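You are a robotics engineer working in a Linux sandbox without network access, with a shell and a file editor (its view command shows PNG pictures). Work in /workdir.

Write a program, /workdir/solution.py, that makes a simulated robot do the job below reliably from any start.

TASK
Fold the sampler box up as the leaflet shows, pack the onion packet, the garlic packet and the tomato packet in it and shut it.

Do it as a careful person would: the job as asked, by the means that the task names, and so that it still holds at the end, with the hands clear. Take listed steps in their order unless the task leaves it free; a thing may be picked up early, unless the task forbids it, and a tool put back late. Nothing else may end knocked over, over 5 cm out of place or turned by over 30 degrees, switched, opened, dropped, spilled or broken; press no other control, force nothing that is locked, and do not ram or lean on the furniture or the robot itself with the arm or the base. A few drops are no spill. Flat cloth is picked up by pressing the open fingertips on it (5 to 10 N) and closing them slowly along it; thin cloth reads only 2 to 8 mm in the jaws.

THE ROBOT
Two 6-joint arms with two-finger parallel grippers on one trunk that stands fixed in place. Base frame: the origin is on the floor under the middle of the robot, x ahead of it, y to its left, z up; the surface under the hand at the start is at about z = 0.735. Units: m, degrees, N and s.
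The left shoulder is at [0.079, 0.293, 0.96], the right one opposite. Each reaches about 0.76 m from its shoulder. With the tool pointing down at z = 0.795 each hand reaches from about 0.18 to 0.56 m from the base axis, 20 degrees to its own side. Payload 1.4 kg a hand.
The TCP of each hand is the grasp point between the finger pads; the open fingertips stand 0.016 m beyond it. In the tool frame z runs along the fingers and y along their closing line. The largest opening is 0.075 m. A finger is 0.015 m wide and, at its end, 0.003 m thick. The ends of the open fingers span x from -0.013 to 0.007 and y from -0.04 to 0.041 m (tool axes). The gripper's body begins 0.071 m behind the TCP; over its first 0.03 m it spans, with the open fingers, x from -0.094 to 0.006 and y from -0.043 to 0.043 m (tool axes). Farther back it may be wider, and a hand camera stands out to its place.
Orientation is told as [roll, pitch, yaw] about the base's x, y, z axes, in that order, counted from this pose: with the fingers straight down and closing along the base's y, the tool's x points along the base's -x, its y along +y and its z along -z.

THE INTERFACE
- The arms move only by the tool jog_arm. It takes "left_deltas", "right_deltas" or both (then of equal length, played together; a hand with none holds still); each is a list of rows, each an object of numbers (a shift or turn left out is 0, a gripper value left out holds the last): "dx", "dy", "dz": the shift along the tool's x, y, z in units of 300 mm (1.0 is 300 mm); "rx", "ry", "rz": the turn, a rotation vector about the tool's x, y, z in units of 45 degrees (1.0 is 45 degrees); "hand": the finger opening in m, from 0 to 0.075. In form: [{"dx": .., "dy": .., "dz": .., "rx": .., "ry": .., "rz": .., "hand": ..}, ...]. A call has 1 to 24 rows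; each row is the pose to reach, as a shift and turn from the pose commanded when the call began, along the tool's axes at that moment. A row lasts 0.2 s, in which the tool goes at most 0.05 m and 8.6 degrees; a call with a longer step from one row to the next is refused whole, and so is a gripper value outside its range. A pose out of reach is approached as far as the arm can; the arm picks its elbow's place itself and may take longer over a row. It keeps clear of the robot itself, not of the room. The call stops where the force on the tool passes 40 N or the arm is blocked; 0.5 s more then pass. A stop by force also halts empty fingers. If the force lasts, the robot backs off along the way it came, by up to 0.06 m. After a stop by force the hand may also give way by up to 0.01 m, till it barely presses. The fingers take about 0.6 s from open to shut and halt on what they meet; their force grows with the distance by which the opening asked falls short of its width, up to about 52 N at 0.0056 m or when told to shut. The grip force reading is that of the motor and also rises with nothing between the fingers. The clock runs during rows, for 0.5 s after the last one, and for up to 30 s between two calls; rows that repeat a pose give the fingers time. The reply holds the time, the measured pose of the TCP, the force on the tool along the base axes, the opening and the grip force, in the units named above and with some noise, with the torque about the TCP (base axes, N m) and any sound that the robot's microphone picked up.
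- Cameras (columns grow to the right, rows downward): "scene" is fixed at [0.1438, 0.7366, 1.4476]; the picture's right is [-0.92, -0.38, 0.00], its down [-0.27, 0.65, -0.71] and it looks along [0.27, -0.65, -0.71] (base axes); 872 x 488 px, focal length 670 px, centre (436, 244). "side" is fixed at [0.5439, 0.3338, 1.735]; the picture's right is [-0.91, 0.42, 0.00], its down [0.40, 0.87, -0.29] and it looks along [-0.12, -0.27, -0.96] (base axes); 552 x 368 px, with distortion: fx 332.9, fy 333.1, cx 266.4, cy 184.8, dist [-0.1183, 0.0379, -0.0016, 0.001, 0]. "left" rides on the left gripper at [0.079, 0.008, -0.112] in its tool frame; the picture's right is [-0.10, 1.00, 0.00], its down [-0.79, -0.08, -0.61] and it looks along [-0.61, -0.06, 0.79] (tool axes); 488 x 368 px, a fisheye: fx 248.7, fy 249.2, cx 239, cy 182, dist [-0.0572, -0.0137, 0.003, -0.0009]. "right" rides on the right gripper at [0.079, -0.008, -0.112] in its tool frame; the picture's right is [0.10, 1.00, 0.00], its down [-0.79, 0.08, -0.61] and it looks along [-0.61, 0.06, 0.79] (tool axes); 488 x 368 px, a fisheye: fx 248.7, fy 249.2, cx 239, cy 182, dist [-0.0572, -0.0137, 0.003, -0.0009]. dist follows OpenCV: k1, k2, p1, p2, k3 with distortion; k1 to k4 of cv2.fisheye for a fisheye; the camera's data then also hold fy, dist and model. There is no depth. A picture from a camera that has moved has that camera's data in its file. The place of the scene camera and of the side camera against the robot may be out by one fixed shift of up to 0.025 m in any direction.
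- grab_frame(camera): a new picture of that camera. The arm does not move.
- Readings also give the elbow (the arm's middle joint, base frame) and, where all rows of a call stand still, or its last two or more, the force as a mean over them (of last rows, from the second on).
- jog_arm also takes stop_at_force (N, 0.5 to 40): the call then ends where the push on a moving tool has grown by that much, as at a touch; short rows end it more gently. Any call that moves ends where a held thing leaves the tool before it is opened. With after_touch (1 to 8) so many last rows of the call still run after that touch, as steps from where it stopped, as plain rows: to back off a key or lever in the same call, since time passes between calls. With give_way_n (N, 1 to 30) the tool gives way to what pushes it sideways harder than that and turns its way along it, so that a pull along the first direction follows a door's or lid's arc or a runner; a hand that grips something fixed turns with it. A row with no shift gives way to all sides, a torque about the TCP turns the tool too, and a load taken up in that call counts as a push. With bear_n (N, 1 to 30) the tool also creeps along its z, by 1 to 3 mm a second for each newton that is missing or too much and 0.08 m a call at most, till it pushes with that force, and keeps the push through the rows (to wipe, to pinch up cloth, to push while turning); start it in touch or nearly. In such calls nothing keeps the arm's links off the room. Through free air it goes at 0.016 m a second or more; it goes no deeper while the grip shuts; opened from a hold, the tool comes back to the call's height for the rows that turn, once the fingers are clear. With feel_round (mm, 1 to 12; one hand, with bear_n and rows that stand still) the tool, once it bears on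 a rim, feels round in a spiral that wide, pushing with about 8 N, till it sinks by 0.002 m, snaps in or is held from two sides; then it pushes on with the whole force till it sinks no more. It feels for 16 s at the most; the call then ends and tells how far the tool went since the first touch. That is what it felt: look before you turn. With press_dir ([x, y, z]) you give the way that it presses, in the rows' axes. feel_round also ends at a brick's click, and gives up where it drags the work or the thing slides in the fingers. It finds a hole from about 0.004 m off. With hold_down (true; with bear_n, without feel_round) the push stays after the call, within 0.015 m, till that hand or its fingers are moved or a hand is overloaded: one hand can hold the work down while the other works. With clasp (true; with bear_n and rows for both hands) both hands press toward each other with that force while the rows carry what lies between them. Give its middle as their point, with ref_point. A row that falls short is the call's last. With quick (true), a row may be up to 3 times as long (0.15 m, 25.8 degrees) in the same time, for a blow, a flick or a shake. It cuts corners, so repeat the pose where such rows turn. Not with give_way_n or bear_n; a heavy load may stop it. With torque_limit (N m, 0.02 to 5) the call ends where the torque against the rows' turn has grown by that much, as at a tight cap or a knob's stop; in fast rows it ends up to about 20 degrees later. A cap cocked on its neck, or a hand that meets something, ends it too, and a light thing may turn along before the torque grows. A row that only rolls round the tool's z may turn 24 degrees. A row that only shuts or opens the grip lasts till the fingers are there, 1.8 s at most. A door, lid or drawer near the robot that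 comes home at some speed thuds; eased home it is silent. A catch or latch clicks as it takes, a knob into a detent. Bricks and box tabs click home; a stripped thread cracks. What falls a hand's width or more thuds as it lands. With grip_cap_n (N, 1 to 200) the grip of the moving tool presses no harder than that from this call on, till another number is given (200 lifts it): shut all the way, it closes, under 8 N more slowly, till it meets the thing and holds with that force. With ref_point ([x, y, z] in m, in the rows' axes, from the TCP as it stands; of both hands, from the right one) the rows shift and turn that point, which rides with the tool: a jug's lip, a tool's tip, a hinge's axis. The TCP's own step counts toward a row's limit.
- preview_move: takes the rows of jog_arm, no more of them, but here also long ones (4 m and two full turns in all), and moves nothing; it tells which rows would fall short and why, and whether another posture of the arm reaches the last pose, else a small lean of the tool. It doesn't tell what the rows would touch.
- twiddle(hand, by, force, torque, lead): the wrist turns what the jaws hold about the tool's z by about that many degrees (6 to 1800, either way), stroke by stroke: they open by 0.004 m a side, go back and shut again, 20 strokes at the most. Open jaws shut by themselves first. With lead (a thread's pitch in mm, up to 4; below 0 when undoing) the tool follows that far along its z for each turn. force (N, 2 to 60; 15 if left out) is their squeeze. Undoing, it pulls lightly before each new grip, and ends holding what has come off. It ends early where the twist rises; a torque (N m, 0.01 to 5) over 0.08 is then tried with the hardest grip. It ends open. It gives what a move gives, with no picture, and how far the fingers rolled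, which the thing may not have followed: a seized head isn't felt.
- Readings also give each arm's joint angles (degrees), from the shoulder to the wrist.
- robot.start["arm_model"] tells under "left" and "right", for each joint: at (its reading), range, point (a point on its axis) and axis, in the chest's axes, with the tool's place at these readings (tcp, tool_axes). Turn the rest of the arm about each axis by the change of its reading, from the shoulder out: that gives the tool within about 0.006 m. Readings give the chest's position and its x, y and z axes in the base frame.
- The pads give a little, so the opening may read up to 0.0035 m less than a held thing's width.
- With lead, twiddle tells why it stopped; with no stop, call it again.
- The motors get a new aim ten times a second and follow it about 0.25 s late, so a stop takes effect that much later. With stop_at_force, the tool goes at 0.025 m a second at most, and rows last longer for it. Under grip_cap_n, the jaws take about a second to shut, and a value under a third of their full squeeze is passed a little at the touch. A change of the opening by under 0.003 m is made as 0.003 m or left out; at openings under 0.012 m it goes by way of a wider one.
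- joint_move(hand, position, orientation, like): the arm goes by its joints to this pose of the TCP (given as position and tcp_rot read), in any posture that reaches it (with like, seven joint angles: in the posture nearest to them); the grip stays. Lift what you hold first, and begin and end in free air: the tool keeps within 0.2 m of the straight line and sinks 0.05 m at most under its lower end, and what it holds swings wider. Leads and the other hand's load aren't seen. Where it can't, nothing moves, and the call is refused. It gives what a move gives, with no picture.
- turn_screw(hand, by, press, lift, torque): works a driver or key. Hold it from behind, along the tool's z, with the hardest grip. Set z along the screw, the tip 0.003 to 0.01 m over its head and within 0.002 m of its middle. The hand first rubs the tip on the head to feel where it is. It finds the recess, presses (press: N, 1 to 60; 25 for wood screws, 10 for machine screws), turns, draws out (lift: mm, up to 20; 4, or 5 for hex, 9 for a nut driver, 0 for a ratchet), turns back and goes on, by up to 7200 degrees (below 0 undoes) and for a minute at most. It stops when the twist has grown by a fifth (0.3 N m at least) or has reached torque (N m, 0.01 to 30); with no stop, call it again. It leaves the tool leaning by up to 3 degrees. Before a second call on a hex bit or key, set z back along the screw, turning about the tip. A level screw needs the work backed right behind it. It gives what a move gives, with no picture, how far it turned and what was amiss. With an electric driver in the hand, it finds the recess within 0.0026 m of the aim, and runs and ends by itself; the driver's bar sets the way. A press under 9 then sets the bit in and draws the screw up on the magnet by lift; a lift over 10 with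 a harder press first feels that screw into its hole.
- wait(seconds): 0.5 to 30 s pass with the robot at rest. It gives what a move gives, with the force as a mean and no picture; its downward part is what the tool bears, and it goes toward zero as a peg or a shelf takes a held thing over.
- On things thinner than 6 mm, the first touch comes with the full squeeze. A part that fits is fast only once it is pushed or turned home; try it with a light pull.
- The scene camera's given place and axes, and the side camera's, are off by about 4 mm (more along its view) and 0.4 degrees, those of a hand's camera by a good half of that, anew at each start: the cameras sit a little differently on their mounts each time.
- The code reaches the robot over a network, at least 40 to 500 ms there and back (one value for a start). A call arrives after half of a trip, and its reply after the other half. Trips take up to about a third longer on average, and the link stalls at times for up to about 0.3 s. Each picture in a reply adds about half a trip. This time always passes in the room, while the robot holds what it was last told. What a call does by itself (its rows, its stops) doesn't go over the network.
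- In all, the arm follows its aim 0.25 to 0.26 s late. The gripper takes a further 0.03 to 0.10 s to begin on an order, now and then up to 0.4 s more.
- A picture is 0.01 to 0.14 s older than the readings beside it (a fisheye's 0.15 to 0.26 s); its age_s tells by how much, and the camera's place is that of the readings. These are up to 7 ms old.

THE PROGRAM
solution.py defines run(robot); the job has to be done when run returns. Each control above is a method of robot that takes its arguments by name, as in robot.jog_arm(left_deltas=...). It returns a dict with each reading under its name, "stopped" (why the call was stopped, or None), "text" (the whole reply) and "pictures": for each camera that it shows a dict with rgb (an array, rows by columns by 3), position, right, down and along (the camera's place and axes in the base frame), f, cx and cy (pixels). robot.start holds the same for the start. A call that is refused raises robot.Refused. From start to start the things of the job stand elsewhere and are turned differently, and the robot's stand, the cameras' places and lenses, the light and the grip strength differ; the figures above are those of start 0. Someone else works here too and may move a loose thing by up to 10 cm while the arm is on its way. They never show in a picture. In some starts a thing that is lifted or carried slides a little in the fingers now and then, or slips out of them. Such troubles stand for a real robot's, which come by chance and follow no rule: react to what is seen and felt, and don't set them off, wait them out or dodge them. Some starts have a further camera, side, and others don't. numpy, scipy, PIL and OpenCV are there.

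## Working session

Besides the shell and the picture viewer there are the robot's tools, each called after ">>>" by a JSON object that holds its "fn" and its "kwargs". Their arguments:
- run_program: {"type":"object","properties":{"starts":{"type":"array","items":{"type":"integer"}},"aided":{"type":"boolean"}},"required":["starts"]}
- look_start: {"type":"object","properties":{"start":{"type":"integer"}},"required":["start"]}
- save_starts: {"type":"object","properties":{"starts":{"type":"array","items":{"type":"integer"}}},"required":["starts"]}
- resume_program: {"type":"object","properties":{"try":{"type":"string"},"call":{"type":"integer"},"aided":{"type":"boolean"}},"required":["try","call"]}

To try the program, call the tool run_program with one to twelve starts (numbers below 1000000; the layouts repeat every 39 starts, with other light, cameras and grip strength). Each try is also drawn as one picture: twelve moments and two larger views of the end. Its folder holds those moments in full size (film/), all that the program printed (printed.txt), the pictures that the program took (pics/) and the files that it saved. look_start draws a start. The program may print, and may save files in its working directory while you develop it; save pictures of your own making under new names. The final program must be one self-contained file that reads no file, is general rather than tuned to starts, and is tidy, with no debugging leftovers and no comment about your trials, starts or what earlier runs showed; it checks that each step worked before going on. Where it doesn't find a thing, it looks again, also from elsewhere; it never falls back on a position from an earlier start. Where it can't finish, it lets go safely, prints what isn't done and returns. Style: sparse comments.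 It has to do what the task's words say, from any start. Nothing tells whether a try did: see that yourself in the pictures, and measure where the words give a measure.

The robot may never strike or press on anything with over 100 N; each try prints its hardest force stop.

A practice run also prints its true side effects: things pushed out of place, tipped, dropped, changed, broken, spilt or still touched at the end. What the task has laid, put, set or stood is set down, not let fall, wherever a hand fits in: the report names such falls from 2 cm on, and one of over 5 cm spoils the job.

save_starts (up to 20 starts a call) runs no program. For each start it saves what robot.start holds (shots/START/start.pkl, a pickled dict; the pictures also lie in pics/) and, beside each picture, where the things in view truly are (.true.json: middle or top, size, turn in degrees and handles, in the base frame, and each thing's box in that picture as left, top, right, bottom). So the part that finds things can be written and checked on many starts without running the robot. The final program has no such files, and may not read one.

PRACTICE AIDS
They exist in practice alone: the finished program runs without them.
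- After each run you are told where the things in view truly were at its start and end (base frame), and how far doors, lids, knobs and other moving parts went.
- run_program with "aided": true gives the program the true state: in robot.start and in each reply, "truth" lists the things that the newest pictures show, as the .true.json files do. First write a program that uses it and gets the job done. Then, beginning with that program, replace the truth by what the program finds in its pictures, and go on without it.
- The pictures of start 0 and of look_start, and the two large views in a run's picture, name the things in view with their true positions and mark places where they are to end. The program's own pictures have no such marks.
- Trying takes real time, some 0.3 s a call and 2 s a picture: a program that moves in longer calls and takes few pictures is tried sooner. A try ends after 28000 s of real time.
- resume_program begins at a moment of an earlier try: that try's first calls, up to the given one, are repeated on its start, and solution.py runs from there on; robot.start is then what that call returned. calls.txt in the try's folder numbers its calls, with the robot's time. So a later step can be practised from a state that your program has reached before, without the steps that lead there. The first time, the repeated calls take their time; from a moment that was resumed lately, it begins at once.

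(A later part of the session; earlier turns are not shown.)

>>> {"fn": "run_program", "kwargs": {"starts": [57,66,76,78,58,41,52,61,62,55,63,44], "aided": true}}

```text
start 57: the program ran to its end; ended at 1799 s after 1276 calls; force stops 1, the hardest at 40 N; side effects: none; picture: runs/092_start57/film.png
truly, at the start (base frame, m): sampler box middle [0.332, 0.177, 0.736], turned -108.0 degrees; onion packet middle [0.377, -0.124, 0.751], turned -142.0 degrees; sampler box inside top [0.334, 0.177, 0.738], turned -108.0 degrees; garlic packet middle [0.311, -0.182, 0.751], turned -139.0 degrees; tomato packet middle [0.245, -0.24, 0.751], turned -136.0 degrees; sampler box right side middle [0.295, 0.063, 0.736], turned to 0.0 degrees (shut 90.0, open 0.0); sampler box front wall middle [0.244, 0.206, 0.736], turned to -0.0 degrees (shut 90.0, open 0.0); sampler box right front ear middle [0.205, 0.093, 0.736], turned to -0.0 degrees (shut 90.0, open 0.0); sampler box back wall middle [0.42, 0.149, 0.736], turned to -0.0 degrees (shut 90.0, open 0.0); sampler box right back ear middle [0.383, 0.035, 0.736], turned to 0.0 degrees (shut 90.0, open 0.0); sampler box wall top middle [0.218, 0.215, 0.736], turned to -0.0 degrees (shut 90.0, open 0.0); packet tray middle [0.311, -0.182, 0.74], turned 131.0 degrees; sampler box inner wall middle [0.193, 0.223, 0.736], turned to 0.0 degrees (shut 90.0, open 0.0); sampler box left side middle [0.369, 0.292, 0.736], turned to 0.0 degrees (shut 90.0, open 0.0); sampler box left front ear middle [0.279, 0.321, 0.736], turned to -0.0 degrees (shut 90.0, open 0.0); sampler box lid middle [0.504, 0.122, 0.736], turned to -0.0 degrees (shut 90.0, open 0.0)
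truly, at the end (base frame, m): sampler box inside top [0.348, 0.088, 0.738], turned -15.0 degrees; sampler box left back ear middle [0.297, 0.168, 0.76], turned to 89.6 degrees (shut 90.0, open 0.0); packet tray middle [0.311, -0.182, 0.74], turned 131.0 degrees; sampler box back wall middle [0.366, 0.154, 0.76], turned to 87.5 degrees (shut 90.0, open 0.0); sampler box left lid wing middle [0.26, 0.115, 0.762], turned to 88.0 degrees (shut 90.0, open 0.0); sampler box left side middle [0.255, 0.111, 0.76], turned to 89.7 degrees (shut 90.0, open 0.0); sampler box lid middle [0.35, 0.093, 0.78], turned to 95.4 degrees (shut 90.0, open 0.0); sampler box wall top middle [0.331, 0.022, 0.784], turned to 86.4 degrees (shut 90.0, open 0.0); sampler box inner wall middle [0.332, 0.026, 0.761], turned to 92.7 degrees (shut 90.0, open 0.0); sampler box right side middle [0.441, 0.061, 0.76], turned to 90.9 degrees (shut 90.0, open 0.0); sampler box front wall middle [0.33, 0.019, 0.76], turned to 89.4 degrees (shut 90.0, open 0.0)
truly, parts that move: sampler box right side turns from 90 (shut) to 0 (open) degrees: 0 at the start, 0 to 140.1 on the way, 90.9 at the end; sampler box front wall turns from 90 (shut) to 0 (open) degrees: -0 at the start, -0.1 to 92.3 on the way, 89.4 at the end; sampler box right front ear turns from 90 (shut) to 0 (open) degrees: -0 at the start, -8 to 124.4 on the way, 89.6 at the end; sampler box back wall turns from 90 (shut) to 0 (open) degrees: -0 at the start, -2.8 to 90.6 on the way, 87.5 at the end; sampler box right back ear turns from 90 (shut) to 0 (open) degrees: 0 at the start, -8.3 to 167.8 on the way, 89.5 at the end; sampler box wall top turns from 90 (shut) to 0 (open) degrees: -0 at the start, -0 to 89.8 on the way, 86.4 at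 the end; sampler box inner wall turns from 90 (shut) to 0 (open) degrees: 0 at the start, -0.1 to 125.7 on the way, 92.7 at the end; sampler box left side turns from 90 (shut) to 0 (open) degrees: 0 at the start, 0 to 139.7 on the way, 89.7 at the end

start 66: the program ran to its end; ended at 2057 s after 1321 calls; force stops 1, the hardest at 40 N; side effects: none; picture: runs/092_start66/film.png
truly, at the start (base frame, m): sampler box middle [0.403, 0.273, 0.736], turned -97.0 degrees; onion packet middle [0.522, -0.003, 0.751], turned -138.0 degrees; sampler box inside top [0.404, 0.273, 0.738], turned -97.0 degrees; garlic packet middle [0.46, -0.065, 0.751], turned -135.0 degrees; tomato packet middle [0.398, -0.128, 0.751], turned -132.0 degrees; sampler box front wall middle [0.31, 0.284, 0.736], turned to -0.0 degrees (shut 90.0, open 0.0); sampler box wall top middle [0.284, 0.287, 0.736], turned to -0.0 degrees (shut 90.0, open 0.0); sampler box inner wall middle [0.258, 0.29, 0.736], turned to -0.0 degrees (shut 90.0, open 0.0); sampler box right front ear middle [0.295, 0.165, 0.736], turned to -0.0 degrees (shut 90.0, open 0.0); sampler box right side middle [0.389, 0.154, 0.736], turned to 0.0 degrees (shut 90.0, open 0.0); sampler box left front ear middle [0.322, 0.403, 0.736], turned to -0.0 degrees (shut 90.0, open 0.0); sampler box back wall middle [0.495, 0.262, 0.736], turned to -0.0 degrees (shut 90.0, open 0.0); sampler box left side middle [0.416, 0.392, 0.736], turned to 0.0 degrees (shut 90.0, open 0.0); sampler box right back ear middle [0.48, 0.143, 0.736], turned to 0.0 degrees (shut 90.0, open 0.0); sampler box left back ear middle [0.508, 0.382, 0.736], turned to 0.0 degrees (shut 90.0, open 0.0); sampler box lid middle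 [0.582, 0.252, 0.736], turned to -0.0 degrees (shut 90.0, open 0.0)
truly, at the end (base frame, m): sampler box middle [0.409, 0.21, 0.736], turned -3.0 degrees; sampler box inside top [0.409, 0.211, 0.738], turned -3.0 degrees; sampler box left lid wing middle [0.319, 0.22, 0.762], turned to 94.8 degrees (shut 90.0, open 0.0); sampler box left side middle [0.313, 0.215, 0.76], turned to 89.7 degrees (shut 90.0, open 0.0); sampler box lid middle [0.409, 0.217, 0.78], turned to 95.4 degrees (shut 90.0, open 0.0); sampler box back wall middle [0.413, 0.28, 0.76], turned to 87.5 degrees (shut 90.0, open 0.0); sampler box wall top middle [0.405, 0.144, 0.784], turned to 88.4 degrees (shut 90.0, open 0.0); sampler box inner wall middle [0.405, 0.147, 0.761], turned to 90.8 degrees (shut 90.0, open 0.0); sampler box front wall middle [0.405, 0.14, 0.76], turned to 89.4 degrees (shut 90.0, open 0.0); sampler box right side middle [0.505, 0.204, 0.76], turned to 90.6 degrees (shut 90.0, open 0.0); packet tray middle [0.46, -0.065, 0.74], turned 135.0 degrees
truly, parts that move: sampler box front wall turns from 90 (shut) to 0 (open) degrees: -0 at the start, -0.2 to 94.3 on the way, 89.4 at the end; sampler box wall top turns from 90 (shut) to 0 (open) degrees: -0 at the start, -0.4 to 114.3 on the way, 88.4 at the end; sampler box inner wall turns from 90 (shut) to 0 (open) degrees: -0 at the start, -7.5 to 110.6 on the way, 90.8 at the end; sampler box right front ear turns from 90 (shut) to 0 (open) degrees: -0 at the start, -23.7 to 123.8 on the way, 89.6 at the end; sampler box right side turns from 90 (shut) to 0 (open) degrees: 0 at the start, 0 to 146.8 on the way, 90.6 at the end; sampler box left front ear turns from 90 (shut) to 0 (open) degrees: -0 at the start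, -3.6 to 124.2 on the way, 89.6 at the end; sampler box back wall turns from 90 (shut) to 0 (open) degrees: -0 at the start, -1.8 to 90.6 on the way, 87.5 at the end; sampler box left side turns from 90 (shut) to 0 (open) degrees: 0 at the start, 0 to 137.2 on the way, 89.7 at the end

start 76: the program ran to its end; ended at 2181 s after 1280 calls; force stops 0; side effects: none; picture: runs/092_start76/film.png
truly, at the start (base frame, m): sampler box middle [0.445, 0.328, 0.736], turned 16.0 degrees; onion packet middle [0.542, -0.14, 0.751], turned 64.0 degrees; sampler box inside top [0.444, 0.329, 0.738], turned 16.0 degrees; garlic packet middle [0.577, -0.06, 0.751], turned 67.0 degrees; tomato packet middle [0.611, 0.021, 0.751], turned 70.0 degrees; sampler box left side middle [0.329, 0.294, 0.736], turned to 0.0 degrees (shut 90.0, open 0.0); sampler box left front ear middle [0.356, 0.203, 0.736], turned to -0.0 degrees (shut 90.0, open 0.0); sampler box left back ear middle [0.303, 0.382, 0.736], turned to 0.0 degrees (shut 90.0, open 0.0); sampler box front wall middle [0.471, 0.239, 0.736], turned to -0.0 degrees (shut 90.0, open 0.0); sampler box wall top middle [0.478, 0.213, 0.736], turned to -0.0 degrees (shut 90.0, open 0.0); sampler box inner wall middle [0.486, 0.188, 0.736], turned to -0.0 degrees (shut 90.0, open 0.0); sampler box back wall middle [0.418, 0.417, 0.736], turned to -0.0 degrees (shut 90.0, open 0.0); sampler box left lid wing middle [0.288, 0.473, 0.736], turned to 0.0 degrees (shut 90.0, open 0.0); sampler box lid middle [0.394, 0.501, 0.736], turned to -0.0 degrees (shut 90.0, open 0.0); sampler box right side middle [0.56, 0.362, 0.736], turned to 0.0 degrees (shut 90.0, open 0.0); sampler box right front ear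 middle [0.587, 0.271, 0.736], turned to -0.0 degrees (shut 90.0, open 0.0)
truly, at the end (base frame, m): sampler box inside top [0.411, 0.191, 0.738], turned 6.0 degrees; sampler box back wall middle [0.404, 0.259, 0.76], turned to 87.6 degrees (shut 90.0, open 0.0); sampler box left lid wing middle [0.32, 0.184, 0.762], turned to 89.8 degrees (shut 90.0, open 0.0); sampler box left side middle [0.316, 0.178, 0.76], turned to 89.7 degrees (shut 90.0, open 0.0); sampler box lid middle [0.411, 0.196, 0.78], turned to 95.4 degrees (shut 90.0, open 0.0); sampler box wall top middle [0.419, 0.123, 0.784], turned to 88.9 degrees (shut 90.0, open 0.0); sampler box lid flap middle [0.418, 0.132, 0.758], turned to 84.3 degrees (shut 90.0, open 0.0); sampler box inner wall middle [0.419, 0.127, 0.761], turned to 90.2 degrees (shut 90.0, open 0.0); sampler box right lid wing middle [0.503, 0.205, 0.762], turned to 87.8 degrees (shut 90.0, open 0.0); sampler box front wall middle [0.419, 0.12, 0.76], turned to 89.4 degrees (shut 90.0, open 0.0); sampler box right side middle [0.508, 0.2, 0.76], turned to 89.7 degrees (shut 90.0, open 0.0)
truly, parts that move: sampler box left side turns from 90 (shut) to 0 (open) degrees: 0 at the start, 0 to 148.5 on the way, 89.7 at the end; sampler box left front ear turns from 90 (shut) to 0 (open) degrees: -0 at the start, -27.9 to 125.3 on the way, 89.6 at the end; sampler box left back ear turns from 90 (shut) to 0 (open) degrees: 0 at the start, -28.2 to 151 on the way, 89.6 at the end; sampler box front wall turns from 90 (shut) to 0 (open) degrees: -0 at the start, -3.6 to 90.5 on the way, 89.4 at the end; sampler box wall top turns from 90 (shut) to 0 (open) degrees: -0 at the start, -0.3 to 122.5 on the way, 88.9 at the end; sampler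 box inner wall turns from 90 (shut) to 0 (open) degrees: -0 at the start, -7.5 to 110 on the way, 90.2 at the end; sampler box back wall turns from 90 (shut) to 0 (open) degrees: -0 at the start, -0.6 to 90.6 on the way, 87.6 at the end; sampler box left lid wing turns from 90 (shut) to 0 (open) degrees: 0 at the start, 0 to 162.2 on the way, 89.8 at the end

start 78: the program ran to its end; ended at 1740 s after 1074 calls; force stops 0; side effects: none; picture: runs/092_start78/film.png
truly, at the start (base frame, m): sampler box middle [0.281, 0.179, 0.736], turned -93.0 degrees; onion packet middle [0.278, -0.117, 0.751], turned 18.0 degrees; sampler box inside top [0.283, 0.179, 0.738], turned -93.0 degrees; garlic packet middle [0.36, -0.085, 0.751], turned 21.0 degrees; tomato packet middle [0.442, -0.053, 0.751], turned 24.0 degrees; sampler box back wall middle [0.374, 0.174, 0.736], turned to -0.0 degrees (shut 90.0, open 0.0); sampler box left back ear middle [0.38, 0.293, 0.736], turned to 0.0 degrees (shut 90.0, open 0.0); sampler box left side middle [0.288, 0.299, 0.736], turned to 0.0 degrees (shut 90.0, open 0.0); sampler box lid middle [0.461, 0.169, 0.736], turned to -0.0 degrees (shut 90.0, open 0.0); sampler box front wall middle [0.188, 0.184, 0.736], turned to -0.0 degrees (shut 90.0, open 0.0); sampler box left lid wing middle [0.47, 0.278, 0.736], turned to 0.0 degrees (shut 90.0, open 0.0); packet tray middle [0.36, -0.085, 0.74], turned -69.0 degrees; sampler box left front ear middle [0.193, 0.304, 0.736], turned to -0.0 degrees (shut 90.0, open 0.0); sampler box wall top middle [0.161, 0.186, 0.736], turned to -0.0 degrees (shut 90.0, open 0.0); sampler box right back ear middle [0.366, 0.054, 0.736], turned to 0.0 degrees (shut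 90.0, open 0.0); sampler box right side middle [0.274, 0.059, 0.736], turned to 0.0 degrees (shut 90.0, open 0.0)
truly, at the end (base frame, m): sampler box middle [0.36, 0.164, 0.736], turned 14.0 degrees; sampler box inside top [0.36, 0.166, 0.738], turned 14.0 degrees; sampler box back wall middle [0.344, 0.232, 0.76], turned to 87.5 degrees (shut 90.0, open 0.0); sampler box lid middle [0.359, 0.171, 0.78], turned to 95.4 degrees (shut 90.0, open 0.0); sampler box left lid wing middle [0.269, 0.147, 0.762], turned to 88.8 degrees (shut 90.0, open 0.0); sampler box left side middle [0.266, 0.141, 0.76], turned to 89.8 degrees (shut 90.0, open 0.0); sampler box right side middle [0.454, 0.187, 0.76], turned to 89.7 degrees (shut 90.0, open 0.0); sampler box wall top middle [0.376, 0.1, 0.784], turned to 84.3 degrees (shut 90.0, open 0.0); sampler box lid flap middle [0.374, 0.108, 0.758], turned to 84.3 degrees (shut 90.0, open 0.0); sampler box inner wall middle [0.375, 0.104, 0.761], turned to 94.8 degrees (shut 90.0, open 0.0); sampler box front wall middle [0.377, 0.097, 0.76], turned to 89.4 degrees (shut 90.0, open 0.0); packet tray middle [0.361, -0.086, 0.74], turned -69.0 degrees
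truly, parts that move: sampler box back wall turns from 90 (shut) to 0 (open) degrees: -0 at the start, -1.2 to 90.6 on the way, 87.5 at the end; sampler box left back ear turns from 90 (shut) to 0 (open) degrees: 0 at the start, -7.8 to 164.7 on the way, 89.7 at the end; sampler box left side turns from 90 (shut) to 0 (open) degrees: 0 at the start, 0 to 139.8 on the way, 89.8 at the end; sampler box lid turns from 90 (shut) to 0 (open) degrees: -0 at the start, -0.9 to 95.4 on the way, 95.4 at the end; sampler box front wall turns from 90 (shut) to 0 (open) degrees: -0 at the start, -1.7 to 93.7 on the way, 89.4 at the end; sampler box left lid wing turns from 90 (shut) to 0 (open) degrees: 0 at the start, 0 to 156.8 on the way, 88.8 at the end; sampler box left front ear turns from 90 (shut) to 0 (open) degrees: -0 at the start, -7.5 to 125.4 on the way, 89.6 at the end; sampler box wall top turns from 90 (shut) to 0 (open) degrees: -0 at the start, -0.4 to 85.6 on the way, 84.3 at the end

start 58: the program ran to its end; ended at 2535 s after 1330 calls; force stops 0; side effects: none; picture: runs/092_start58/film.png
truly, at the start (base frame, m): sampler box middle [0.451, 0.1, 0.736], turned -7.0 degrees; onion packet middle [0.594, -0.154, 0.751], turned -99.0 degrees; sampler box inside top [0.451, 0.102, 0.738], turned -7.0 degrees; garlic packet middle [0.585, -0.242, 0.751], turned -96.0 degrees; tomato packet middle [0.577, -0.329, 0.751], turned -93.0 degrees; sampler box left front ear middle [0.321, 0.019, 0.736], turned to -0.0 degrees (shut 90.0, open 0.0); sampler box left side middle [0.331, 0.114, 0.736], turned to 0.0 degrees (shut 90.0, open 0.0); sampler box left back ear middle [0.342, 0.205, 0.736], turned to 0.0 degrees (shut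 90.0, open 0.0); sampler box front wall middle [0.44, 0.008, 0.736], turned to -0.0 degrees (shut 90.0, open 0.0); sampler box wall top middle [0.437, -0.019, 0.736], turned to -0.0 degrees (shut 90.0, open 0.0); sampler box inner wall middle [0.434, -0.045, 0.736], turned to 0.0 degrees (shut 90.0, open 0.0); sampler box back wall middle [0.461, 0.192, 0.736], turned to -0.0 degrees (shut 90.0, open 0.0); sampler box left lid wing middle [0.363, 0.294, 0.736], turned to 0.0 degrees (shut 90.0, open 0.0); sampler box lid middle [0.471, 0.279, 0.736], turned to -0.0 degrees (shut 90.0, open 0.0); sampler box right front ear middle [0.559, -0.008, 0.736], turned to -0.0 degrees (shut 90.0, open 0.0); sampler box right side middle [0.57, 0.086, 0.736], turned to 0.0 degrees (shut 90.0, open 0.0)
truly, at the end (base frame, m): sampler box inside top [0.429, 0.019, 0.738], turned 20.0 degrees; sampler box back wall middle [0.406, 0.084, 0.76], turned to 87.5 degrees (shut 90.0, open 0.0); sampler box lid middle [0.427, 0.024, 0.78], turned to 95.2 degrees (shut 90.0, open 0.0); sampler box left side middle [0.339, -0.015, 0.76], turned to 90.1 degrees (shut 90.0, open 0.0); sampler box wall top middle [0.452, -0.045, 0.784], turned to 89.8 degrees (shut 90.0, open 0.0); sampler box right lid wing middle [0.513, 0.053, 0.763], turned to 94.9 degrees (shut 90.0, open 0.0); packet tray middle [0.586, -0.242, 0.74], turned 174.0 degrees; sampler box right side middle [0.52, 0.05, 0.76], turned to 89.7 degrees (shut 90.0, open 0.0); sampler box front wall middle [0.453, -0.048, 0.76], turned to 89.4 degrees (shut 90.0, open 0.0); sampler box inner wall middle [0.451, -0.041, 0.76], turned to 89.3 degrees (shut 90.0, open 0.0); sampler box lid flap middle [0.449, -0.037, 0.758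], turned to 84.4 degrees (shut 90.0, open 0.0)
truly, parts that move: sampler box left front ear turns from 90 (shut) to 0 (open) degrees: -0 at the start, -20.1 to 124.7 on the way, 89.6 at the end; sampler box left side turns from 90 (shut) to 0 (open) degrees: 0 at the start, 0 to 145.4 on the way, 90.1 at the end; sampler box left back ear turns from 90 (shut) to 0 (open) degrees: 0 at the start, -20.4 to 172 on the way, 89.4 at the end; sampler box front wall turns from 90 (shut) to 0 (open) degrees: -0 at the start, -9.2 to 89.9 on the way, 89.4 at the end; sampler box wall top turns from 90 (shut) to 0 (open) degrees: -0 at the start, -0.2 to 111.6 on the way, 89.8 at the end; sampler box inner wall turns from 90 (shut) to 0 (open) degrees: 0 at the start, -5.1 to 109.3 on the way, 89.3 at the end; sampler box back wall turns from 90 (shut) to 0 (open) degrees: -0 at the start, -3.7 to 90.6 on the way, 87.5 at the end; sampler box left lid wing turns from 90 (shut) to 0 (open) degrees: 0 at the start, 0 to 167.4 on the way, 96.1 at the end

start 41: the program ran to its end; ended at 1833 s after 941 calls; force stops 0; side effects: none; picture: runs/092_start41/film.png
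truly, at the start (base frame, m): sampler box middle [0.478, 0.22, 0.736], turned -34.0 degrees; onion packet middle [0.33, -0.139, 0.751], turned -74.0 degrees; sampler box inside top [0.479, 0.222, 0.738], turned -34.0 degrees; garlic packet middle [0.359, -0.222, 0.751], turned -71.0 degrees; tomato packet middle [0.388, -0.305, 0.751], turned -68.0 degrees; sampler box wall top middle [0.411, 0.121, 0.736], turned to -0.0 degrees (shut 90.0, open 0.0); sampler box front wall middle [0.426, 0.143, 0.736], turned to -0.0 degrees (shut 90.0, open 0.0); sampler box inner wall middle [0.397, 0.099, 0.736], turned to 0.0 degrees (shut 90.0, open 0.0); sampler box left front ear middle [0.325, 0.208, 0.736], turned to -0.0 degrees (shut 90.0, open 0.0); sampler box left side middle [0.378, 0.287, 0.736], turned to 0.0 degrees (shut 90.0, open 0.0); packet tray middle [0.359, -0.222, 0.74], turned -161.0 degrees; sampler box right front ear middle [0.525, 0.075, 0.736], turned to -0.0 degrees (shut 90.0, open 0.0); sampler box right side middle [0.578, 0.153, 0.736], turned to 0.0 degrees (shut 90.0, open 0.0); sampler box back wall middle [0.529, 0.297, 0.736], turned to -0.0 degrees (shut 90.0, open 0.0); sampler box left back ear middle [0.429, 0.363, 0.736], turned to 0.0 degrees (shut 90.0, open 0.0); sampler box right back ear middle [0.629, 0.23, 0.736], turned to 0.0 degrees (shut 90.0, open 0.0)
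truly, at the end (base frame, m): sampler box inside top [0.346, 0.076, 0.738], turned -1.0 degrees; packet tray middle [0.359, -0.222, 0.74], turned -161.0 degrees; sampler box back wall middle [0.347, 0.145, 0.76], turned to 87.5 degrees (shut 90.0, open 0.0); sampler box lid middle [0.346, 0.081, 0.78], turned to 95.4 degrees (shut 90.0, open 0.0); sampler box left lid wing middle [0.254, 0.081, 0.762], turned to 87.8 degrees (shut 90.0, open 0.0); sampler box left side middle [0.25, 0.076, 0.76], turned to 89.8 degrees (shut 90.0, open 0.0); sampler box right side middle [0.443, 0.073, 0.76], turned to 90.0 degrees (shut 90.0, open 0.0); sampler box wall top middle [0.345, 0.008, 0.784], turned to 90.2 degrees (shut 90.0, open 0.0); sampler box inner wall middle [0.345, 0.012, 0.76], turned to 89.0 degrees (shut 90.0, open 0.0); sampler box front wall middle [0.345, 0.005, 0.76], turned to 89.4 degrees (shut 90.0, open 0.0)
truly, parts that move: sampler box wall top turns from 90 (shut) to 0 (open) degrees: -0 at the start, -0.4 to 121.2 on the way, 90.2 at the end; sampler box front wall turns from 90 (shut) to 0 (open) degrees: -0 at the start, -0.2 to 91.5 on the way, 89.4 at the end; sampler box inner wall turns from 90 (shut) to 0 (open) degrees: 0 at the start, -6.2 to 108.8 on the way, 89 at the end; sampler box left front ear turns from 90 (shut) to 0 (open) degrees: -0 at the start, -24.4 to 124.9 on the way, 89.6 at the end; sampler box left side turns from 90 (shut) to 0 (open) degrees: 0 at the start, 0 to 147 on the way, 89.8 at the end; sampler box right front ear turns from 90 (shut) to 0 (open) degrees: -0 at the start, -6.4 to 123.7 on the way, 89.6 at the end; sampler box right side turns from 90 (shut) to 0 (open) degrees: 0 at the start, 0 to 139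 on the way, 90 at the end; sampler box back wall turns from 90 (shut) to 0 (open) degrees: -0 at the start, -2.3 to 90.6 on the way, 87.5 at the end

start 52: the program ran to its end; ended at 1795 s after 1206 calls; force stops 0; side effects: none; picture: runs/092_start52/film.png
truly, at the start (base frame, m): sampler box middle [0.424, 0.087, 0.736], turned 21.0 degrees; onion packet middle [0.509, -0.307, 0.751], turned 50.0 degrees; sampler box inside top [0.423, 0.089, 0.738], turned 21.0 degrees; garlic packet middle [0.562, -0.237, 0.751], turned 53.0 degrees; tomato packet middle [0.615, -0.166, 0.751], turned 56.0 degrees; sampler box left side middle [0.312, 0.044, 0.736], turned to 0.0 degrees (shut 90.0, open 0.0); sampler box left back ear middle [0.279, 0.13, 0.736], turned to 0.0 degrees (shut 90.0, open 0.0); sampler box left front ear middle [0.346, -0.045, 0.736], turned to -0.0 degrees (shut 90.0, open 0.0); sampler box left lid wing middle [0.255, 0.218, 0.736], turned to 0.0 degrees (shut 90.0, open 0.0); sampler box back wall middle [0.39, 0.174, 0.736], turned to -0.0 degrees (shut 90.0, open 0.0); sampler box front wall middle [0.457, 0.0, 0.736], turned to -0.0 degrees (shut 90.0, open 0.0); sampler box wall top middle [0.467, -0.025, 0.736], turned to -0.0 degrees (shut 90.0, open 0.0); sampler box lid middle [0.359, 0.255, 0.736], turned to -0.0 degrees (shut 90.0, open 0.0); sampler box inner wall middle [0.476, -0.049, 0.736], turned to -0.0 degrees (shut 90.0, open 0.0); packet tray middle [0.562, -0.237, 0.74], turned -37.0 degrees; sampler box right side middle [0.536, 0.13, 0.736], turned to 0.0 degrees (shut 90.0, open 0.0)
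truly, at the end (base frame, m): sampler box inside top [0.417, 0.078, 0.738], turned 18.0 degrees; sampler box back wall middle [0.396, 0.143, 0.76], turned to 87.6 degrees (shut 90.0, open 0.0); sampler box lid middle [0.415, 0.083, 0.78], turned to 95.3 degrees (shut 90.0, open 0.0); sampler box left lid wing middle [0.328, 0.052, 0.762], turned to 87.8 degrees (shut 90.0, open 0.0); sampler box left side middle [0.326, 0.046, 0.76], turned to 89.7 degrees (shut 90.0, open 0.0); packet tray middle [0.562, -0.237, 0.74], turned -37.0 degrees; sampler box right lid wing middle [0.504, 0.111, 0.762], turned to 87.8 degrees (shut 90.0, open 0.0); sampler box right side middle [0.509, 0.107, 0.76], turned to 89.7 degrees (shut 90.0, open 0.0); sampler box wall top middle [0.438, 0.014, 0.784], turned to 88.0 degrees (shut 90.0, open 0.0); sampler box inner wall middle [0.437, 0.018, 0.761], turned to 91.2 degrees (shut 90.0, open 0.0); sampler box front wall middle [0.439, 0.011, 0.76], turned to 89.4 degrees (shut 90.0, open 0.0)
truly, parts that move: sampler box left side turns from 90 (shut) to 0 (open) degrees: 0 at the start, 0 to 138.7 on the way, 89.7 at the end; sampler box left back ear turns from 90 (shut) to 0 (open) degrees: 0 at the start, -6.1 to 161.9 on the way, 89.6 at the end; sampler box left front ear turns from 90 (shut) to 0 (open) degrees: -0 at the start, -5.9 to 124.1 on the way, 89.6 at the end; sampler box left lid wing turns from 90 (shut) to 0 (open) degrees: 0 at the start, 0 to 153.8 on the way, 87.8 at the end; sampler box back wall turns from 90 (shut) to 0 (open) degrees: -0 at the start, -1.8 to 90.6 on the way, 87.6 at the end; sampler box front wall turns from 90 (shut) to 0 (open) degrees: -0 at the start, -2.9 to 93.6 on the way,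 89.4 at the end; sampler box wall top turns from 90 (shut) to 0 (open) degrees: -0 at the start, -0.1 to 113.3 on the way, 88 at the end; sampler box lid turns from 90 (shut) to 0 (open) degrees: -0 at the start, -0.9 to 95.3 on the way, 95.3 at the end

start 61: the program ran to its end; ended at 2185 s after 1299 calls; force stops 1, the hardest at 44 N; side effects: none; picture: runs/092_start61/film.png
truly, at the start (base frame, m): sampler box middle [0.524, 0.219, 0.736], turned -37.0 degrees; onion packet middle [0.43, -0.214, 0.751], turned 82.0 degrees; sampler box inside top [0.525, 0.221, 0.738], turned -37.0 degrees; garlic packet middle [0.438, -0.126, 0.751], turned 85.0 degrees; tomato packet middle [0.446, -0.039, 0.751], turned 88.0 degrees; sampler box left front ear middle [0.371, 0.215, 0.736], turned to -0.0 degrees (shut 90.0, open 0.0); sampler box inner wall middle [0.437, 0.102, 0.736], turned to 0.0 degrees (shut 90.0, open 0.0); sampler box wall top middle [0.453, 0.123, 0.736], turned to -0.0 degrees (shut 90.0, open 0.0); sampler box front wall middle [0.469, 0.145, 0.736], turned to -0.0 degrees (shut 90.0, open 0.0); sampler box left side middle [0.428, 0.291, 0.736], turned to 0.0 degrees (shut 90.0, open 0.0); sampler box right front ear middle [0.564, 0.072, 0.736], turned to -0.0 degrees (shut 90.0, open 0.0); sampler box left back ear middle [0.483, 0.365, 0.736], turned to 0.0 degrees (shut 90.0, open 0.0); sampler box back wall middle [0.58, 0.294, 0.736], turned to -0.0 degrees (shut 90.0, open 0.0); sampler box right side middle [0.621, 0.148, 0.736], turned to 0.0 degrees (shut 90.0, open 0.0); packet tray middle [0.438, -0.126, 0.74], turned -5.0 degrees; sampler box right back ear middle [0.676, 0.222, 0.736], turned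 to 0.0 degrees (shut 90.0, open 0.0)
truly, at the end (base frame, m): sampler box inside top [0.472, 0.169, 0.738], turned 1.0 degrees; sampler box left lid wing middle [0.38, 0.171, 0.763], turned to 88.9 degrees (shut 90.0, open 0.0); sampler box left side middle [0.375, 0.166, 0.76], turned to 89.9 degrees (shut 90.0, open 0.0); sampler box back wall middle [0.471, 0.238, 0.76], turned to 87.6 degrees (shut 90.0, open 0.0); sampler box lid middle [0.472, 0.175, 0.781], turned to 94.8 degrees (shut 90.0, open 0.0); sampler box wall top middle [0.473, 0.102, 0.784], turned to 85.1 degrees (shut 90.0, open 0.0); packet tray middle [0.438, -0.126, 0.74], turned -5.0 degrees; sampler box lid flap middle [0.473, 0.11, 0.759], turned to 84.8 degrees (shut 90.0, open 0.0); sampler box inner wall middle [0.473, 0.105, 0.761], turned to 94.0 degrees (shut 90.0, open 0.0); sampler box front wall middle [0.473, 0.098, 0.76], turned to 89.4 degrees (shut 90.0, open 0.0); sampler box right side middle [0.569, 0.169, 0.76], turned to 89.7 degrees (shut 90.0, open 0.0)
truly, parts that move: sampler box left front ear turns from 90 (shut) to 0 (open) degrees: -0 at the start, -25.2 to 124 on the way, 89.6 at the end; sampler box inner wall turns from 90 (shut) to 0 (open) degrees: 0 at the start, -9.1 to 127.9 on the way, 94 at the end; sampler box wall top turns from 90 (shut) to 0 (open) degrees: -0 at the start, -0.2 to 87.1 on the way, 85.1 at the end; sampler box front wall turns from 90 (shut) to 0 (open) degrees: -0 at the start, -0.5 to 95.2 on the way, 89.4 at the end; sampler box left side turns from 90 (shut) to 0 (open) degrees: 0 at the start, 0 to 147.4 on the way, 89.9 at the end; sampler box right front ear turns from 90 (shut) to 0 (open) degrees: -0 at the start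, -10.3 to 124.7 on the way, 89.6 at the end; sampler box left back ear turns from 90 (shut) to 0 (open) degrees: 0 at the start, -25.5 to 163.3 on the way, 90.3 at the end; sampler box back wall turns from 90 (shut) to 0 (open) degrees: -0 at the start, -1 to 90.6 on the way, 87.6 at the end

start 62: the program ran to its end; ended at 1953 s after 1246 calls; force stops 0; side effects: none; picture: runs/092_start62/film.png
truly, at the start (base frame, m): sampler box middle [0.526, 0.245, 0.736], turned -45.0 degrees; onion packet middle [0.477, -0.249, 0.751], turned 105.0 degrees; sampler box inside top [0.528, 0.246, 0.738], turned -45.0 degrees; garlic packet middle [0.45, -0.165, 0.751], turned 108.0 degrees; tomato packet middle [0.423, -0.081, 0.751], turned 111.0 degrees; packet tray middle [0.45, -0.165, 0.74], turned 18.0 degrees; sampler box left front ear middle [0.374, 0.262, 0.736], turned to -0.0 degrees (shut 90.0, open 0.0); sampler box inner wall middle [0.424, 0.141, 0.736], turned to 0.0 degrees (shut 90.0, open 0.0); sampler box wall top middle [0.442, 0.16, 0.736], turned to -0.0 degrees (shut 90.0, open 0.0); sampler box front wall middle [0.461, 0.179, 0.736], turned to -0.0 degrees (shut 90.0, open 0.0); sampler box left side middle [0.441, 0.329, 0.736], turned to 0.0 degrees (shut 90.0, open 0.0); sampler box right front ear middle [0.545, 0.093, 0.736], turned to -0.0 degrees (shut 90.0, open 0.0); sampler box left back ear middle [0.506, 0.395, 0.736], turned to 0.0 degrees (shut 90.0, open 0.0); sampler box right side middle [0.612, 0.161, 0.736], turned to 0.0 degrees (shut 90.0, open 0.0); sampler box back wall middle [0.592, 0.311, 0.736], turned to -0.0 degrees (shut 90.0, open 0.0)
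truly, at the end (base frame, m): sampler box inside top [0.394, 0.093, 0.738], turned 18.0 degrees; sampler box back wall middle [0.373, 0.158, 0.76], turned to 87.5 degrees (shut 90.0, open 0.0); sampler box lid middle [0.393, 0.098, 0.78], turned to 95.2 degrees (shut 90.0, open 0.0); sampler box left lid wing middle [0.305, 0.067, 0.763], turned to 87.7 degrees (shut 90.0, open 0.0); packet tray middle [0.45, -0.165, 0.74], turned 18.0 degrees; sampler box right lid wing middle [0.481, 0.125, 0.763], turned to 87.7 degrees (shut 90.0, open 0.0); sampler box left side middle [0.303, 0.061, 0.76], turned to 89.7 degrees (shut 90.0, open 0.0); sampler box right side middle [0.487, 0.121, 0.76], turned to 89.7 degrees (shut 90.0, open 0.0); sampler box wall top middle [0.415, 0.028, 0.784], turned to 89.4 degrees (shut 90.0, open 0.0); sampler box lid flap middle [0.413, 0.036, 0.758], turned to 84.4 degrees (shut 90.0, open 0.0); sampler box inner wall middle [0.414, 0.032, 0.76], turned to 89.8 degrees (shut 90.0, open 0.0); sampler box front wall middle [0.416, 0.025, 0.76], turned to 89.4 degrees (shut 90.0, open 0.0)
truly, parts that move: sampler box left front ear turns from 90 (shut) to 0 (open) degrees: -0 at the start, -16.7 to 126.2 on the way, 89.6 at the end; sampler box inner wall turns from 90 (shut) to 0 (open) degrees: 0 at the start, -9.7 to 109.7 on the way, 89.8 at the end; sampler box wall top turns from 90 (shut) to 0 (open) degrees: -0 at the start, -0.4 to 109.6 on the way, 89.4 at the end; sampler box front wall turns from 90 (shut) to 0 (open) degrees: -0 at the start, -0.2 to 93.4 on the way, 89.4 at the end; sampler box left side turns from 90 (shut) to 0 (open) degrees: 0 at the start, 0 to 144 on the way, 89.7 at the end; sampler box right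 front ear turns from 90 (shut) to 0 (open) degrees: -0 at the start, -5.8 to 124.1 on the way, 89.6 at the end; sampler box left back ear turns from 90 (shut) to 0 (open) degrees: 0 at the start, -17 to 170.7 on the way, 89.5 at the end; sampler box right side turns from 90 (shut) to 0 (open) degrees: 0 at the start, 0 to 138.6 on the way, 89.7 at the end

start 55: the program ran to its end; ended at 1907 s after 1180 calls; force stops 0; side effects: none; picture: runs/092_start55/film.png
truly, at the start (base frame, m): sampler box middle [0.358, 0.203, 0.736], turned -120.0 degrees; onion packet middle [0.322, -0.136, 0.751], turned 11.0 degrees; sampler box inside top [0.36, 0.202, 0.738], turned -120.0 degrees; garlic packet middle [0.408, -0.115, 0.751], turned 14.0 degrees; tomato packet middle [0.493, -0.094, 0.751], turned 17.0 degrees; packet tray middle [0.408, -0.115, 0.74], turned -76.0 degrees; sampler box right back ear middle [0.377, 0.052, 0.736], turned to 0.0 degrees (shut 90.0, open 0.0); sampler box right side middle [0.297, 0.099, 0.736], turned to 0.0 degrees (shut 90.0, open 0.0); sampler box right front ear middle [0.216, 0.147, 0.736], turned to -0.0 degrees (shut 90.0, open 0.0); sampler box right lid wing middle [0.46, 0.015, 0.736], turned to 0.0 degrees (shut 90.0, open 0.0); sampler box front wall middle [0.278, 0.25, 0.736], turned to -0.0 degrees (shut 90.0, open 0.0); sampler box wall top middle [0.255, 0.263, 0.736], turned to -0.0 degrees (shut 90.0, open 0.0); sampler box back wall middle [0.438, 0.156, 0.736], turned to -0.0 degrees (shut 90.0, open 0.0); sampler box inner wall middle [0.232, 0.277, 0.736], turned to 0.0 degrees (shut 90.0, open 0.0); sampler box left side middle [0.419, 0.306, 0.736], turned to 0.0 degrees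 (shut 90.0, open 0.0); sampler box lid middle [0.514, 0.111, 0.736], turned to -0.0 degrees (shut 90.0, open 0.0)
truly, at the end (base frame, m): sampler box middle [0.341, 0.112, 0.736], turned 15.0 degrees; sampler box inside top [0.34, 0.114, 0.738], turned 15.0 degrees; sampler box back wall middle [0.322, 0.18, 0.76], turned to 87.5 degrees (shut 90.0, open 0.0); sampler box lid middle [0.339, 0.119, 0.78], turned to 95.4 degrees (shut 90.0, open 0.0); sampler box right lid wing middle [0.428, 0.142, 0.762], turned to 88.6 degrees (shut 90.0, open 0.0); sampler box right side middle [0.434, 0.138, 0.76], turned to 89.7 degrees (shut 90.0, open 0.0); sampler box left lid wing middle [0.252, 0.093, 0.762], turned to 93.0 degrees (shut 90.0, open 0.0); sampler box left side middle [0.248, 0.087, 0.76], turned to 90.0 degrees (shut 90.0, open 0.0); packet tray middle [0.408, -0.115, 0.74], turned -76.0 degrees; sampler box wall top middle [0.358, 0.049, 0.784], turned to 89.8 degrees (shut 90.0, open 0.0); sampler box inner wall middle [0.357, 0.052, 0.76], turned to 89.3 degrees (shut 90.0, open 0.0); sampler box front wall middle [0.359, 0.045, 0.76], turned to 89.4 degrees (shut 90.0, open 0.0)
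truly, parts that move: sampler box right back ear turns from 90 (shut) to 0 (open) degrees: 0 at the start, -24.1 to 165.4 on the way, 89.5 at the end; sampler box right side turns from 90 (shut) to 0 (open) degrees: 0 at the start, 0 to 146.8 on the way, 89.7 at the end; sampler box right front ear turns from 90 (shut) to 0 (open) degrees: -0 at the start, -23.8 to 124.3 on the way, 89.6 at the end; sampler box right lid wing turns from 90 (shut) to 0 (open) degrees: 0 at the start, 0 to 155.1 on the way, 88.6 at the end; sampler box front wall turns from 90 (shut) to 0 (open) degrees: -0 at the start, -0.2 to 93.4 on the way, 89.4 at the end; sampler box wall top turns from 90 (shut) to 0 (open) degrees: -0 at the start, -0.5 to 106.5 on the way, 89.8 at the end; sampler box back wall turns from 90 (shut) to 0 (open) degrees: -0 at the start, -2.6 to 90.6 on the way, 87.5 at the end; sampler box inner wall turns from 90 (shut) to 0 (open) degrees: 0 at the start, -9.1 to 110.9 on the way, 89.3 at the end

start 63: the program ran to its end; ended at 1858 s after 1105 calls; force stops 1, the hardest at 41 N; side effects: none; picture: runs/092_start63/film.png
truly, at the start (base frame, m): sampler box middle [0.38, 0.166, 0.736], turned -109.0 degrees; onion packet middle [0.49, -0.259, 0.751], turned 44.0 degrees; sampler box inside top [0.381, 0.165, 0.738], turned -109.0 degrees; garlic packet middle [0.55, -0.194, 0.751], turned 47.0 degrees; tomato packet middle [0.609, -0.129, 0.751], turned 50.0 degrees; sampler box right side middle [0.34, 0.052, 0.736], turned to 0.0 degrees (shut 90.0, open 0.0); sampler box right front ear middle [0.25, 0.084, 0.736], turned to -0.0 degrees (shut 90.0, open 0.0); sampler box front wall middle [0.292, 0.197, 0.736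], turned to -0.0 degrees (shut 90.0, open 0.0); sampler box wall top middle [0.267, 0.206, 0.736], turned to -0.0 degrees (shut 90.0, open 0.0); sampler box right back ear middle [0.427, 0.022, 0.736], turned to 0.0 degrees (shut 90.0, open 0.0); sampler box inner wall middle [0.242, 0.214, 0.736], turned to -0.0 degrees (shut 90.0, open 0.0); sampler box back wall middle [0.467, 0.135, 0.736], turned to -0.0 degrees (shut 90.0, open 0.0); sampler box left side middle [0.42, 0.279, 0.736], turned to 0.0 degrees (shut 90.0, open 0.0); sampler box left front ear middle [0.33, 0.31, 0.736], turned to -0.0 degrees (shut 90.0, open 0.0); sampler box right lid wing middle [0.516, 0.001, 0.736], turned to 0.0 degrees (shut 90.0, open 0.0); sampler box lid middle [0.55, 0.106, 0.736], turned to -0.0 degrees (shut 90.0, open 0.0)
truly, at the end (base frame, m): sampler box inside top [0.375, 0.095, 0.738], turned -17.0 degrees; sampler box back wall middle [0.395, 0.16, 0.76], turned to 87.5 degrees (shut 90.0, open 0.0); sampler box left lid wing middle [0.287, 0.125, 0.762], turned to 87.8 degrees (shut 90.0, open 0.0); sampler box left side middle [0.282, 0.122, 0.76], turned to 90.0 degrees (shut 90.0, open 0.0); sampler box lid middle [0.376, 0.1, 0.78], turned to 95.4 degrees (shut 90.0, open 0.0); sampler box wall top middle [0.355, 0.03, 0.784], turned to 89.7 degrees (shut 90.0, open 0.0); sampler box inner wall middle [0.356, 0.034, 0.76], turned to 89.5 degrees (shut 90.0, open 0.0); packet tray middle [0.55, -0.194, 0.74], turned -43.0 degrees; sampler box front wall middle [0.354, 0.027, 0.76], turned to 89.4 degrees (shut 90.0, open 0.0); sampler box right side middle [0.466, 0.065, 0.76], turned to 89.7 degrees (shut 90.0, open 0.0)
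truly, parts that move: sampler box right side turns from 90 (shut) to 0 (open) degrees: 0 at the start, 0 to 139.6 on the way, 89.7 at the end; sampler box right front ear turns from 90 (shut) to 0 (open) degrees: -0 at the start, -7 to 122.7 on the way, 89.6 at the end; sampler box front wall turns from 90 (shut) to 0 (open) degrees: -0 at the start, -0.1 to 94.1 on the way, 89.4 at the end; sampler box wall top turns from 90 (shut) to 0 (open) degrees: -0 at the start, -0.1 to 114.7 on the way, 89.7 at the end; sampler box right back ear turns from 90 (shut) to 0 (open) degrees: 0 at the start, -7.3 to 168.8 on the way, 89.6 at the end; sampler box inner wall turns from 90 (shut) to 0 (open) degrees: -0 at the start, -7.6 to 109.6 on the way, 89.5 at the end; sampler box back wall turns from 90 (shut) to 0 (open) degrees: -0 at the start, -1.3 to 90.6 on the way, 87.5 at the end; sampler box left side turns from 90 (shut) to 0 (open) degrees: 0 at the start, 0 to 139.5 on the way, 90 at the end

start 44: the program ran to its end; ended at 1716 s after 1164 calls; force stops 0; side effects: none; picture: runs/092_start44/film.png
truly, at the start (base frame, m): sampler box middle [0.344, 0.185, 0.736], turned -21.0 degrees; onion packet middle [0.32, -0.313, 0.751], turned 64.0 degrees; sampler box inside top [0.344, 0.187, 0.738], turned -21.0 degrees; garlic packet middle [0.355, -0.232, 0.751], turned 67.0 degrees; tomato packet middle [0.389, -0.152, 0.751], turned 70.0 degrees; packet tray middle [0.355, -0.232, 0.74], turned -23.0 degrees; sampler box wall top middle [0.3, 0.074, 0.736], turned to -0.0 degrees (shut 90.0, open 0.0); sampler box inner wall middle [0.291, 0.049, 0.736], turned to 0.0 degrees (shut 90.0, open 0.0); sampler box front wall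 middle [0.31, 0.099, 0.736], turned to -0.0 degrees (shut 90.0, open 0.0); sampler box left front ear middle [0.198, 0.141, 0.736], turned to -0.0 degrees (shut 90.0, open 0.0); sampler box left side middle [0.232, 0.229, 0.736], turned to 0.0 degrees (shut 90.0, open 0.0); sampler box right front ear middle [0.421, 0.054, 0.736], turned to -0.0 degrees (shut 90.0, open 0.0); sampler box right side middle [0.456, 0.142, 0.736], turned to 0.0 degrees (shut 90.0, open 0.0); sampler box back wall middle [0.377, 0.272, 0.736], turned to -0.0 degrees (shut 90.0, open 0.0); sampler box left back ear middle [0.265, 0.315, 0.736], turned to 0.0 degrees (shut 90.0, open 0.0); sampler box right back ear middle [0.489, 0.228, 0.736], turned to 0.0 degrees (shut 90.0, open 0.0)
truly, at the end (base frame, m): sampler box inside top [0.313, 0.038, 0.738], turned 19.0 degrees; packet tray middle [0.355, -0.232, 0.74], turned -23.0 degrees; sampler box back wall middle [0.29, 0.103, 0.76], turned to 87.5 degrees (shut 90.0, open 0.0); sampler box lid middle [0.311, 0.043, 0.78], turned to 95.4 degrees (shut 90.0, open 0.0); sampler box right side middle [0.405, 0.069, 0.76], turned to 89.7 degrees (shut 90.0, open 0.0); sampler box wall top middle [0.335, -0.026, 0.784], turned to 90.4 degrees (shut 90.0, open 0.0); sampler box front wall middle [0.336, -0.029, 0.76], turned to 89.4 degrees (shut 90.0, open 0.0); sampler box inner wall middle [0.334, -0.022, 0.76], turned to 88.7 degrees (shut 90.0, open 0.0); sampler box left lid wing middle [0.225, 0.011, 0.762], turned to 91.3 degrees (shut 90.0, open 0.0); sampler box left side middle [0.222, 0.005, 0.76], turned to 89.7 degrees (shut 90.0, open 0.0)
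truly, parts that move: sampler box wall top turns from 90 (shut) to 0 (open) degrees: -0 at the start, -0.2 to 118 on the way, 90.4 at the end; sampler box inner wall turns from 90 (shut) to 0 (open) degrees: 0 at the start, -7 to 110.6 on the way, 88.7 at the end; sampler box front wall turns from 90 (shut) to 0 (open) degrees: -0 at the start, -4 to 93.4 on the way, 89.4 at the end; sampler box left front ear turns from 90 (shut) to 0 (open) degrees: -0 at the start, -5.9 to 123.5 on the way, 89.6 at the end; sampler box left side turns from 90 (shut) to 0 (open) degrees: 0 at the start, 0 to 138.7 on the way, 89.7 at the end; sampler box right front ear turns from 90 (shut) to 0 (open) degrees: -0 at the start, -21.8 to 125.3 on the way, 89.6 at the end; sampler box right side turns from 90 (shut) to 0 (open) degrees: 0 at the start, 0 to 146.1 on the way, 89.7 at the end; sampler box back wall turns from 90 (shut) to 0 (open) degrees: -0 at the start, -2.6 to 90.6 on the way, 87.5 at the end
```

```bash
cd /workdir/dev; python3 sm.py 092; grep -c BUG ../runs/092*/log.txt | grep -v ':0'; grep -c "heard" ../runs/092*/log.txt
```

```text
41 L2 [0:0@79] [1:8@389] [2:5@651] [3:9@1062] [4:2@1150] [5:7@1417] [6:3@1558] in -56,1,2 -1 0 in -56,1,2 -1 0 in 55,13,2 0 0 in -56,1,2 -1 0 in 55,13,2 0 0 in -3,12,2 1 0 [7:3@1746] [8:1@1802] END F89 I89 B88 L95 P84?
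44 L5 [0:0@59] [1:8@298] [2:6@531] ! row 5 (right hand): arm was blocked (hand on something outside) t825.0 T35/48 [3:11@934] [4:3@1037] [5:12@1386] [6:2@1463] in -58,3,2 -180 0 in -58,3,2 -180 0 in 55,7,2 -179 0 in -58,3,2 -180 0 in 55,7,2 -179 0 in -5,6,2 -179 0 [7:4@1646] [8:1@1690] END F89 I89 B88 L95 P84
52 L13 [0:0@59] [1:7@262] [2:6@488] ! right hand missed its grip t829.3 T34/51 ! right hand missed its grip t939.2 T88/51 [3:15@1078] [4:4@1208] [5:7@1412] [6:4@1569] in -56,-1,2 -178 0 in -56,-1,2 -178 0 in 58,6,2 -177 0 in -58,0,2 -178 0 in 58,6,2 -177 0 in 2,9,2 -179 0 [7:3@1723] L82/95 [8:1@1770] END F89 I91 B88 L95 P84
55 L16 [0:0@64] [1:7@291] [2:6@555] ! row 6 (right hand): arm was blocked t898.2 [3:13@1149] [4:3@1250] [5:8@1509] [6:2@1591] in -56,3,2 -3 0 in -56,3,2 -3 0 ! left hand missed garlic packet t1663.0 in -56,3,2 -3 0 ! left hand missed garlic packet t1704.5 in -56,3,2 -3 0 in 56,9,2 0 0 in -58,3,2 -2 0 in 56,9,2 0 0 in 3,11,2 -1 0 [7:3@1829] [8:1@1880] END F89 I89 B88 L95 P84
57 L18 [0:0@56] ! row 11 (left hand): force on tool passed its limit at 40 N (readings are from after stop) t18 [1:7@262] [2:6@491] T18/6 T42/8 T72/8 T50/7 T59/34 [3:10@893] [4:2@960] [5:8@1184] [6:3@1293] in -53,4,2 -1 0 in -53,4,2 -1 0 in 55,12,2 2 0 in -53,4,2 -1 0 in 55,12,2 2 0 ! right hand : row 4 (row 4: arm would meet robot's body; short by 0.01 m and 0.0 degrees) t140 in -53,4,2 -1 0 in 55,12,2 2 0 ! right hand : row 4 (row 4: arm would meet robot's body; short by 0.011 m and 0.0 degrees) t14 in -53,5,2 -1 0 in 53,16,2 -3 0 ! right hand : row 3 (row 3: arm would meet robot's body; short by 0.006 m and 0.0 degrees) t15 in -53,5,2 -1 0 in 53,16,2 -3 0 ! right hand : row 4 (row 4: arm would meet robot's body; short by 0.009 m and 0.0 degrees) t15 in -54,4,2 -1 0 in 53,16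,2 -4 0 ! left hand : row 22 (row 22: arm would meet other arm; short by 0.017 m and 2.0 degrees) t1619 in -54,4,2 -1 0 in 53,16,2 -4 0 ! no clear way for arms t1660.6 in 2,-1,2 5 0 [7:5@1692] [8:2@1774] END F89 I93 B88 L95 P84?
58 L19 [0:0@76] [1:13@561] [2:6@861] [3:11@1367] [4:4@1537] [5:12@1978] [6:4@2157] in -57,9,2 1 0 in -57,9,2 1 0 in 51,9,2 0 0 in -56,9,2 1 0 in 51,9,2 0 0 in -2,10,2 -1 0 [7:4@2378] [8:2@2508] END F89 I89 B88 L95 P84
61 L22 [0:0@67] [1:9@341] [2:7@654] T22/5 T74/6 T34/5 ! row 5 (left hand): force on tool passed its limit at 44 N (readings are from after stop) t916 T43/14 T51/33 [3:11@1201] [4:3@1317] [5:12@1714] [6:4@1880] in -56,3,2 -179 0 in -55,3,2 -179 0 in 50,-5,2 179 0 in -58,4,2 180 0 in 50,-5,2 179 0 in -6,6,2 179 0 [7:4@2079] [8:2@2160] END F89 I94 B88 L95 P85
62 L23 [0:0@64] [1:11@392] [2:7@712] ! row 6 (right hand): arm was blocked t1045.3 [3:13@1215] [4:3@1317] [5:7@1532] [6:4@1682] in -56,9,2 -180 0 in -56,9,2 -180 0 in 53,15,2 176 0 in -56,9,2 -180 0 in 53,15,2 176 0 in -6,10,2 177 0 [7:4@1878] [8:1@1928] END F89 I90 B88 L95 P84
63 L24 [0:0@67] [1:6@250] [2:7@541] ! row 5 (left hand): force on tool passed its limit at 41 N (readings are from after stop) t838 T36/46 [3:11@1005] [4:2@1081] [5:8@1336] [6:4@1500] in -55,11,2 -179 0 in -55,11,2 -179 0 in 56,5,2 -178 0 in -54,11,2 -179 0 in 57,5,2 -177 0 in 2,18,2 -177 0 [7:5@1742] [8:2@1831] END F89 I90 B88 L95 P84?
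66 L27 [0:0@59] [1:10@360] [2:7@653] ! row 4 (right hand): force on tool passed its limit at 40 N (readings are from after stop) t98 [3:14@1148] [4:2@1225] [5:11@1562] [6:3@1679] in -59,12,2 -172 0 in -59,12,2 -172 0 ! left hand missed garlic packet t1747.2 in -59,12,2 -172 0 ! left hand missed garlic packet t1784.3 in -60,13,2 -172 0 in 58,7,2 2 0 in -60,13,2 -172 0 in 58,7,2 2 0 in -1,4,2 0 0 [7:4@1949] [8:2@2031] END F89 I91 B88 L95 P84?
76 L37 [0:0@66] [1:10@389] [2:6@671] [3:10@1068] [4:5@1232] [5:8@1500] [6:5@1698] in -54,9,2 -178 0 in -54,9,2 -178 0 in 56,12,2 180 0 in -55,10,2 -178 0 in 56,12,2 179 0 in -6,4,2 -179 0 [7:5@1944] [8:4@2156] END F89 I90 B88 L95 P84
78 L0 [0:0@64] [1:6@242] [2:7@559] T20/10 T71/12 T31/10 ! row 6 (right hand): arm was blocked t794.7 T38/16 T61/38 [3:11@1077] [4:2@1151] LW107/89 [5:9@1431] [6:2@1511] in -57,18,2 0 0 in -57,18,2 0 0 in 51,21,2 0 0 in -57,17,2 1 0 in 51,21,2 0 0 in -2,23,2 1 0 [7:3@1663] [8:1@1713] END F89 I95 B88 L95 P84
../runs/092_start41/log.txt:1
../runs/092_start44/log.txt:1
../runs/092_start52/log.txt:1
../runs/092_start55/log.txt:1
../runs/092_start57/log.txt:1
../runs/092_start58/log.txt:1
../runs/092_start61/log.txt:1
../runs/092_start62/log.txt:1
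../runs/092_start63/log.txt:1
../runs/092_start66/log.txt:1
../runs/092_start76/log.txt:1
../runs/092_start78/log.txt:1
```

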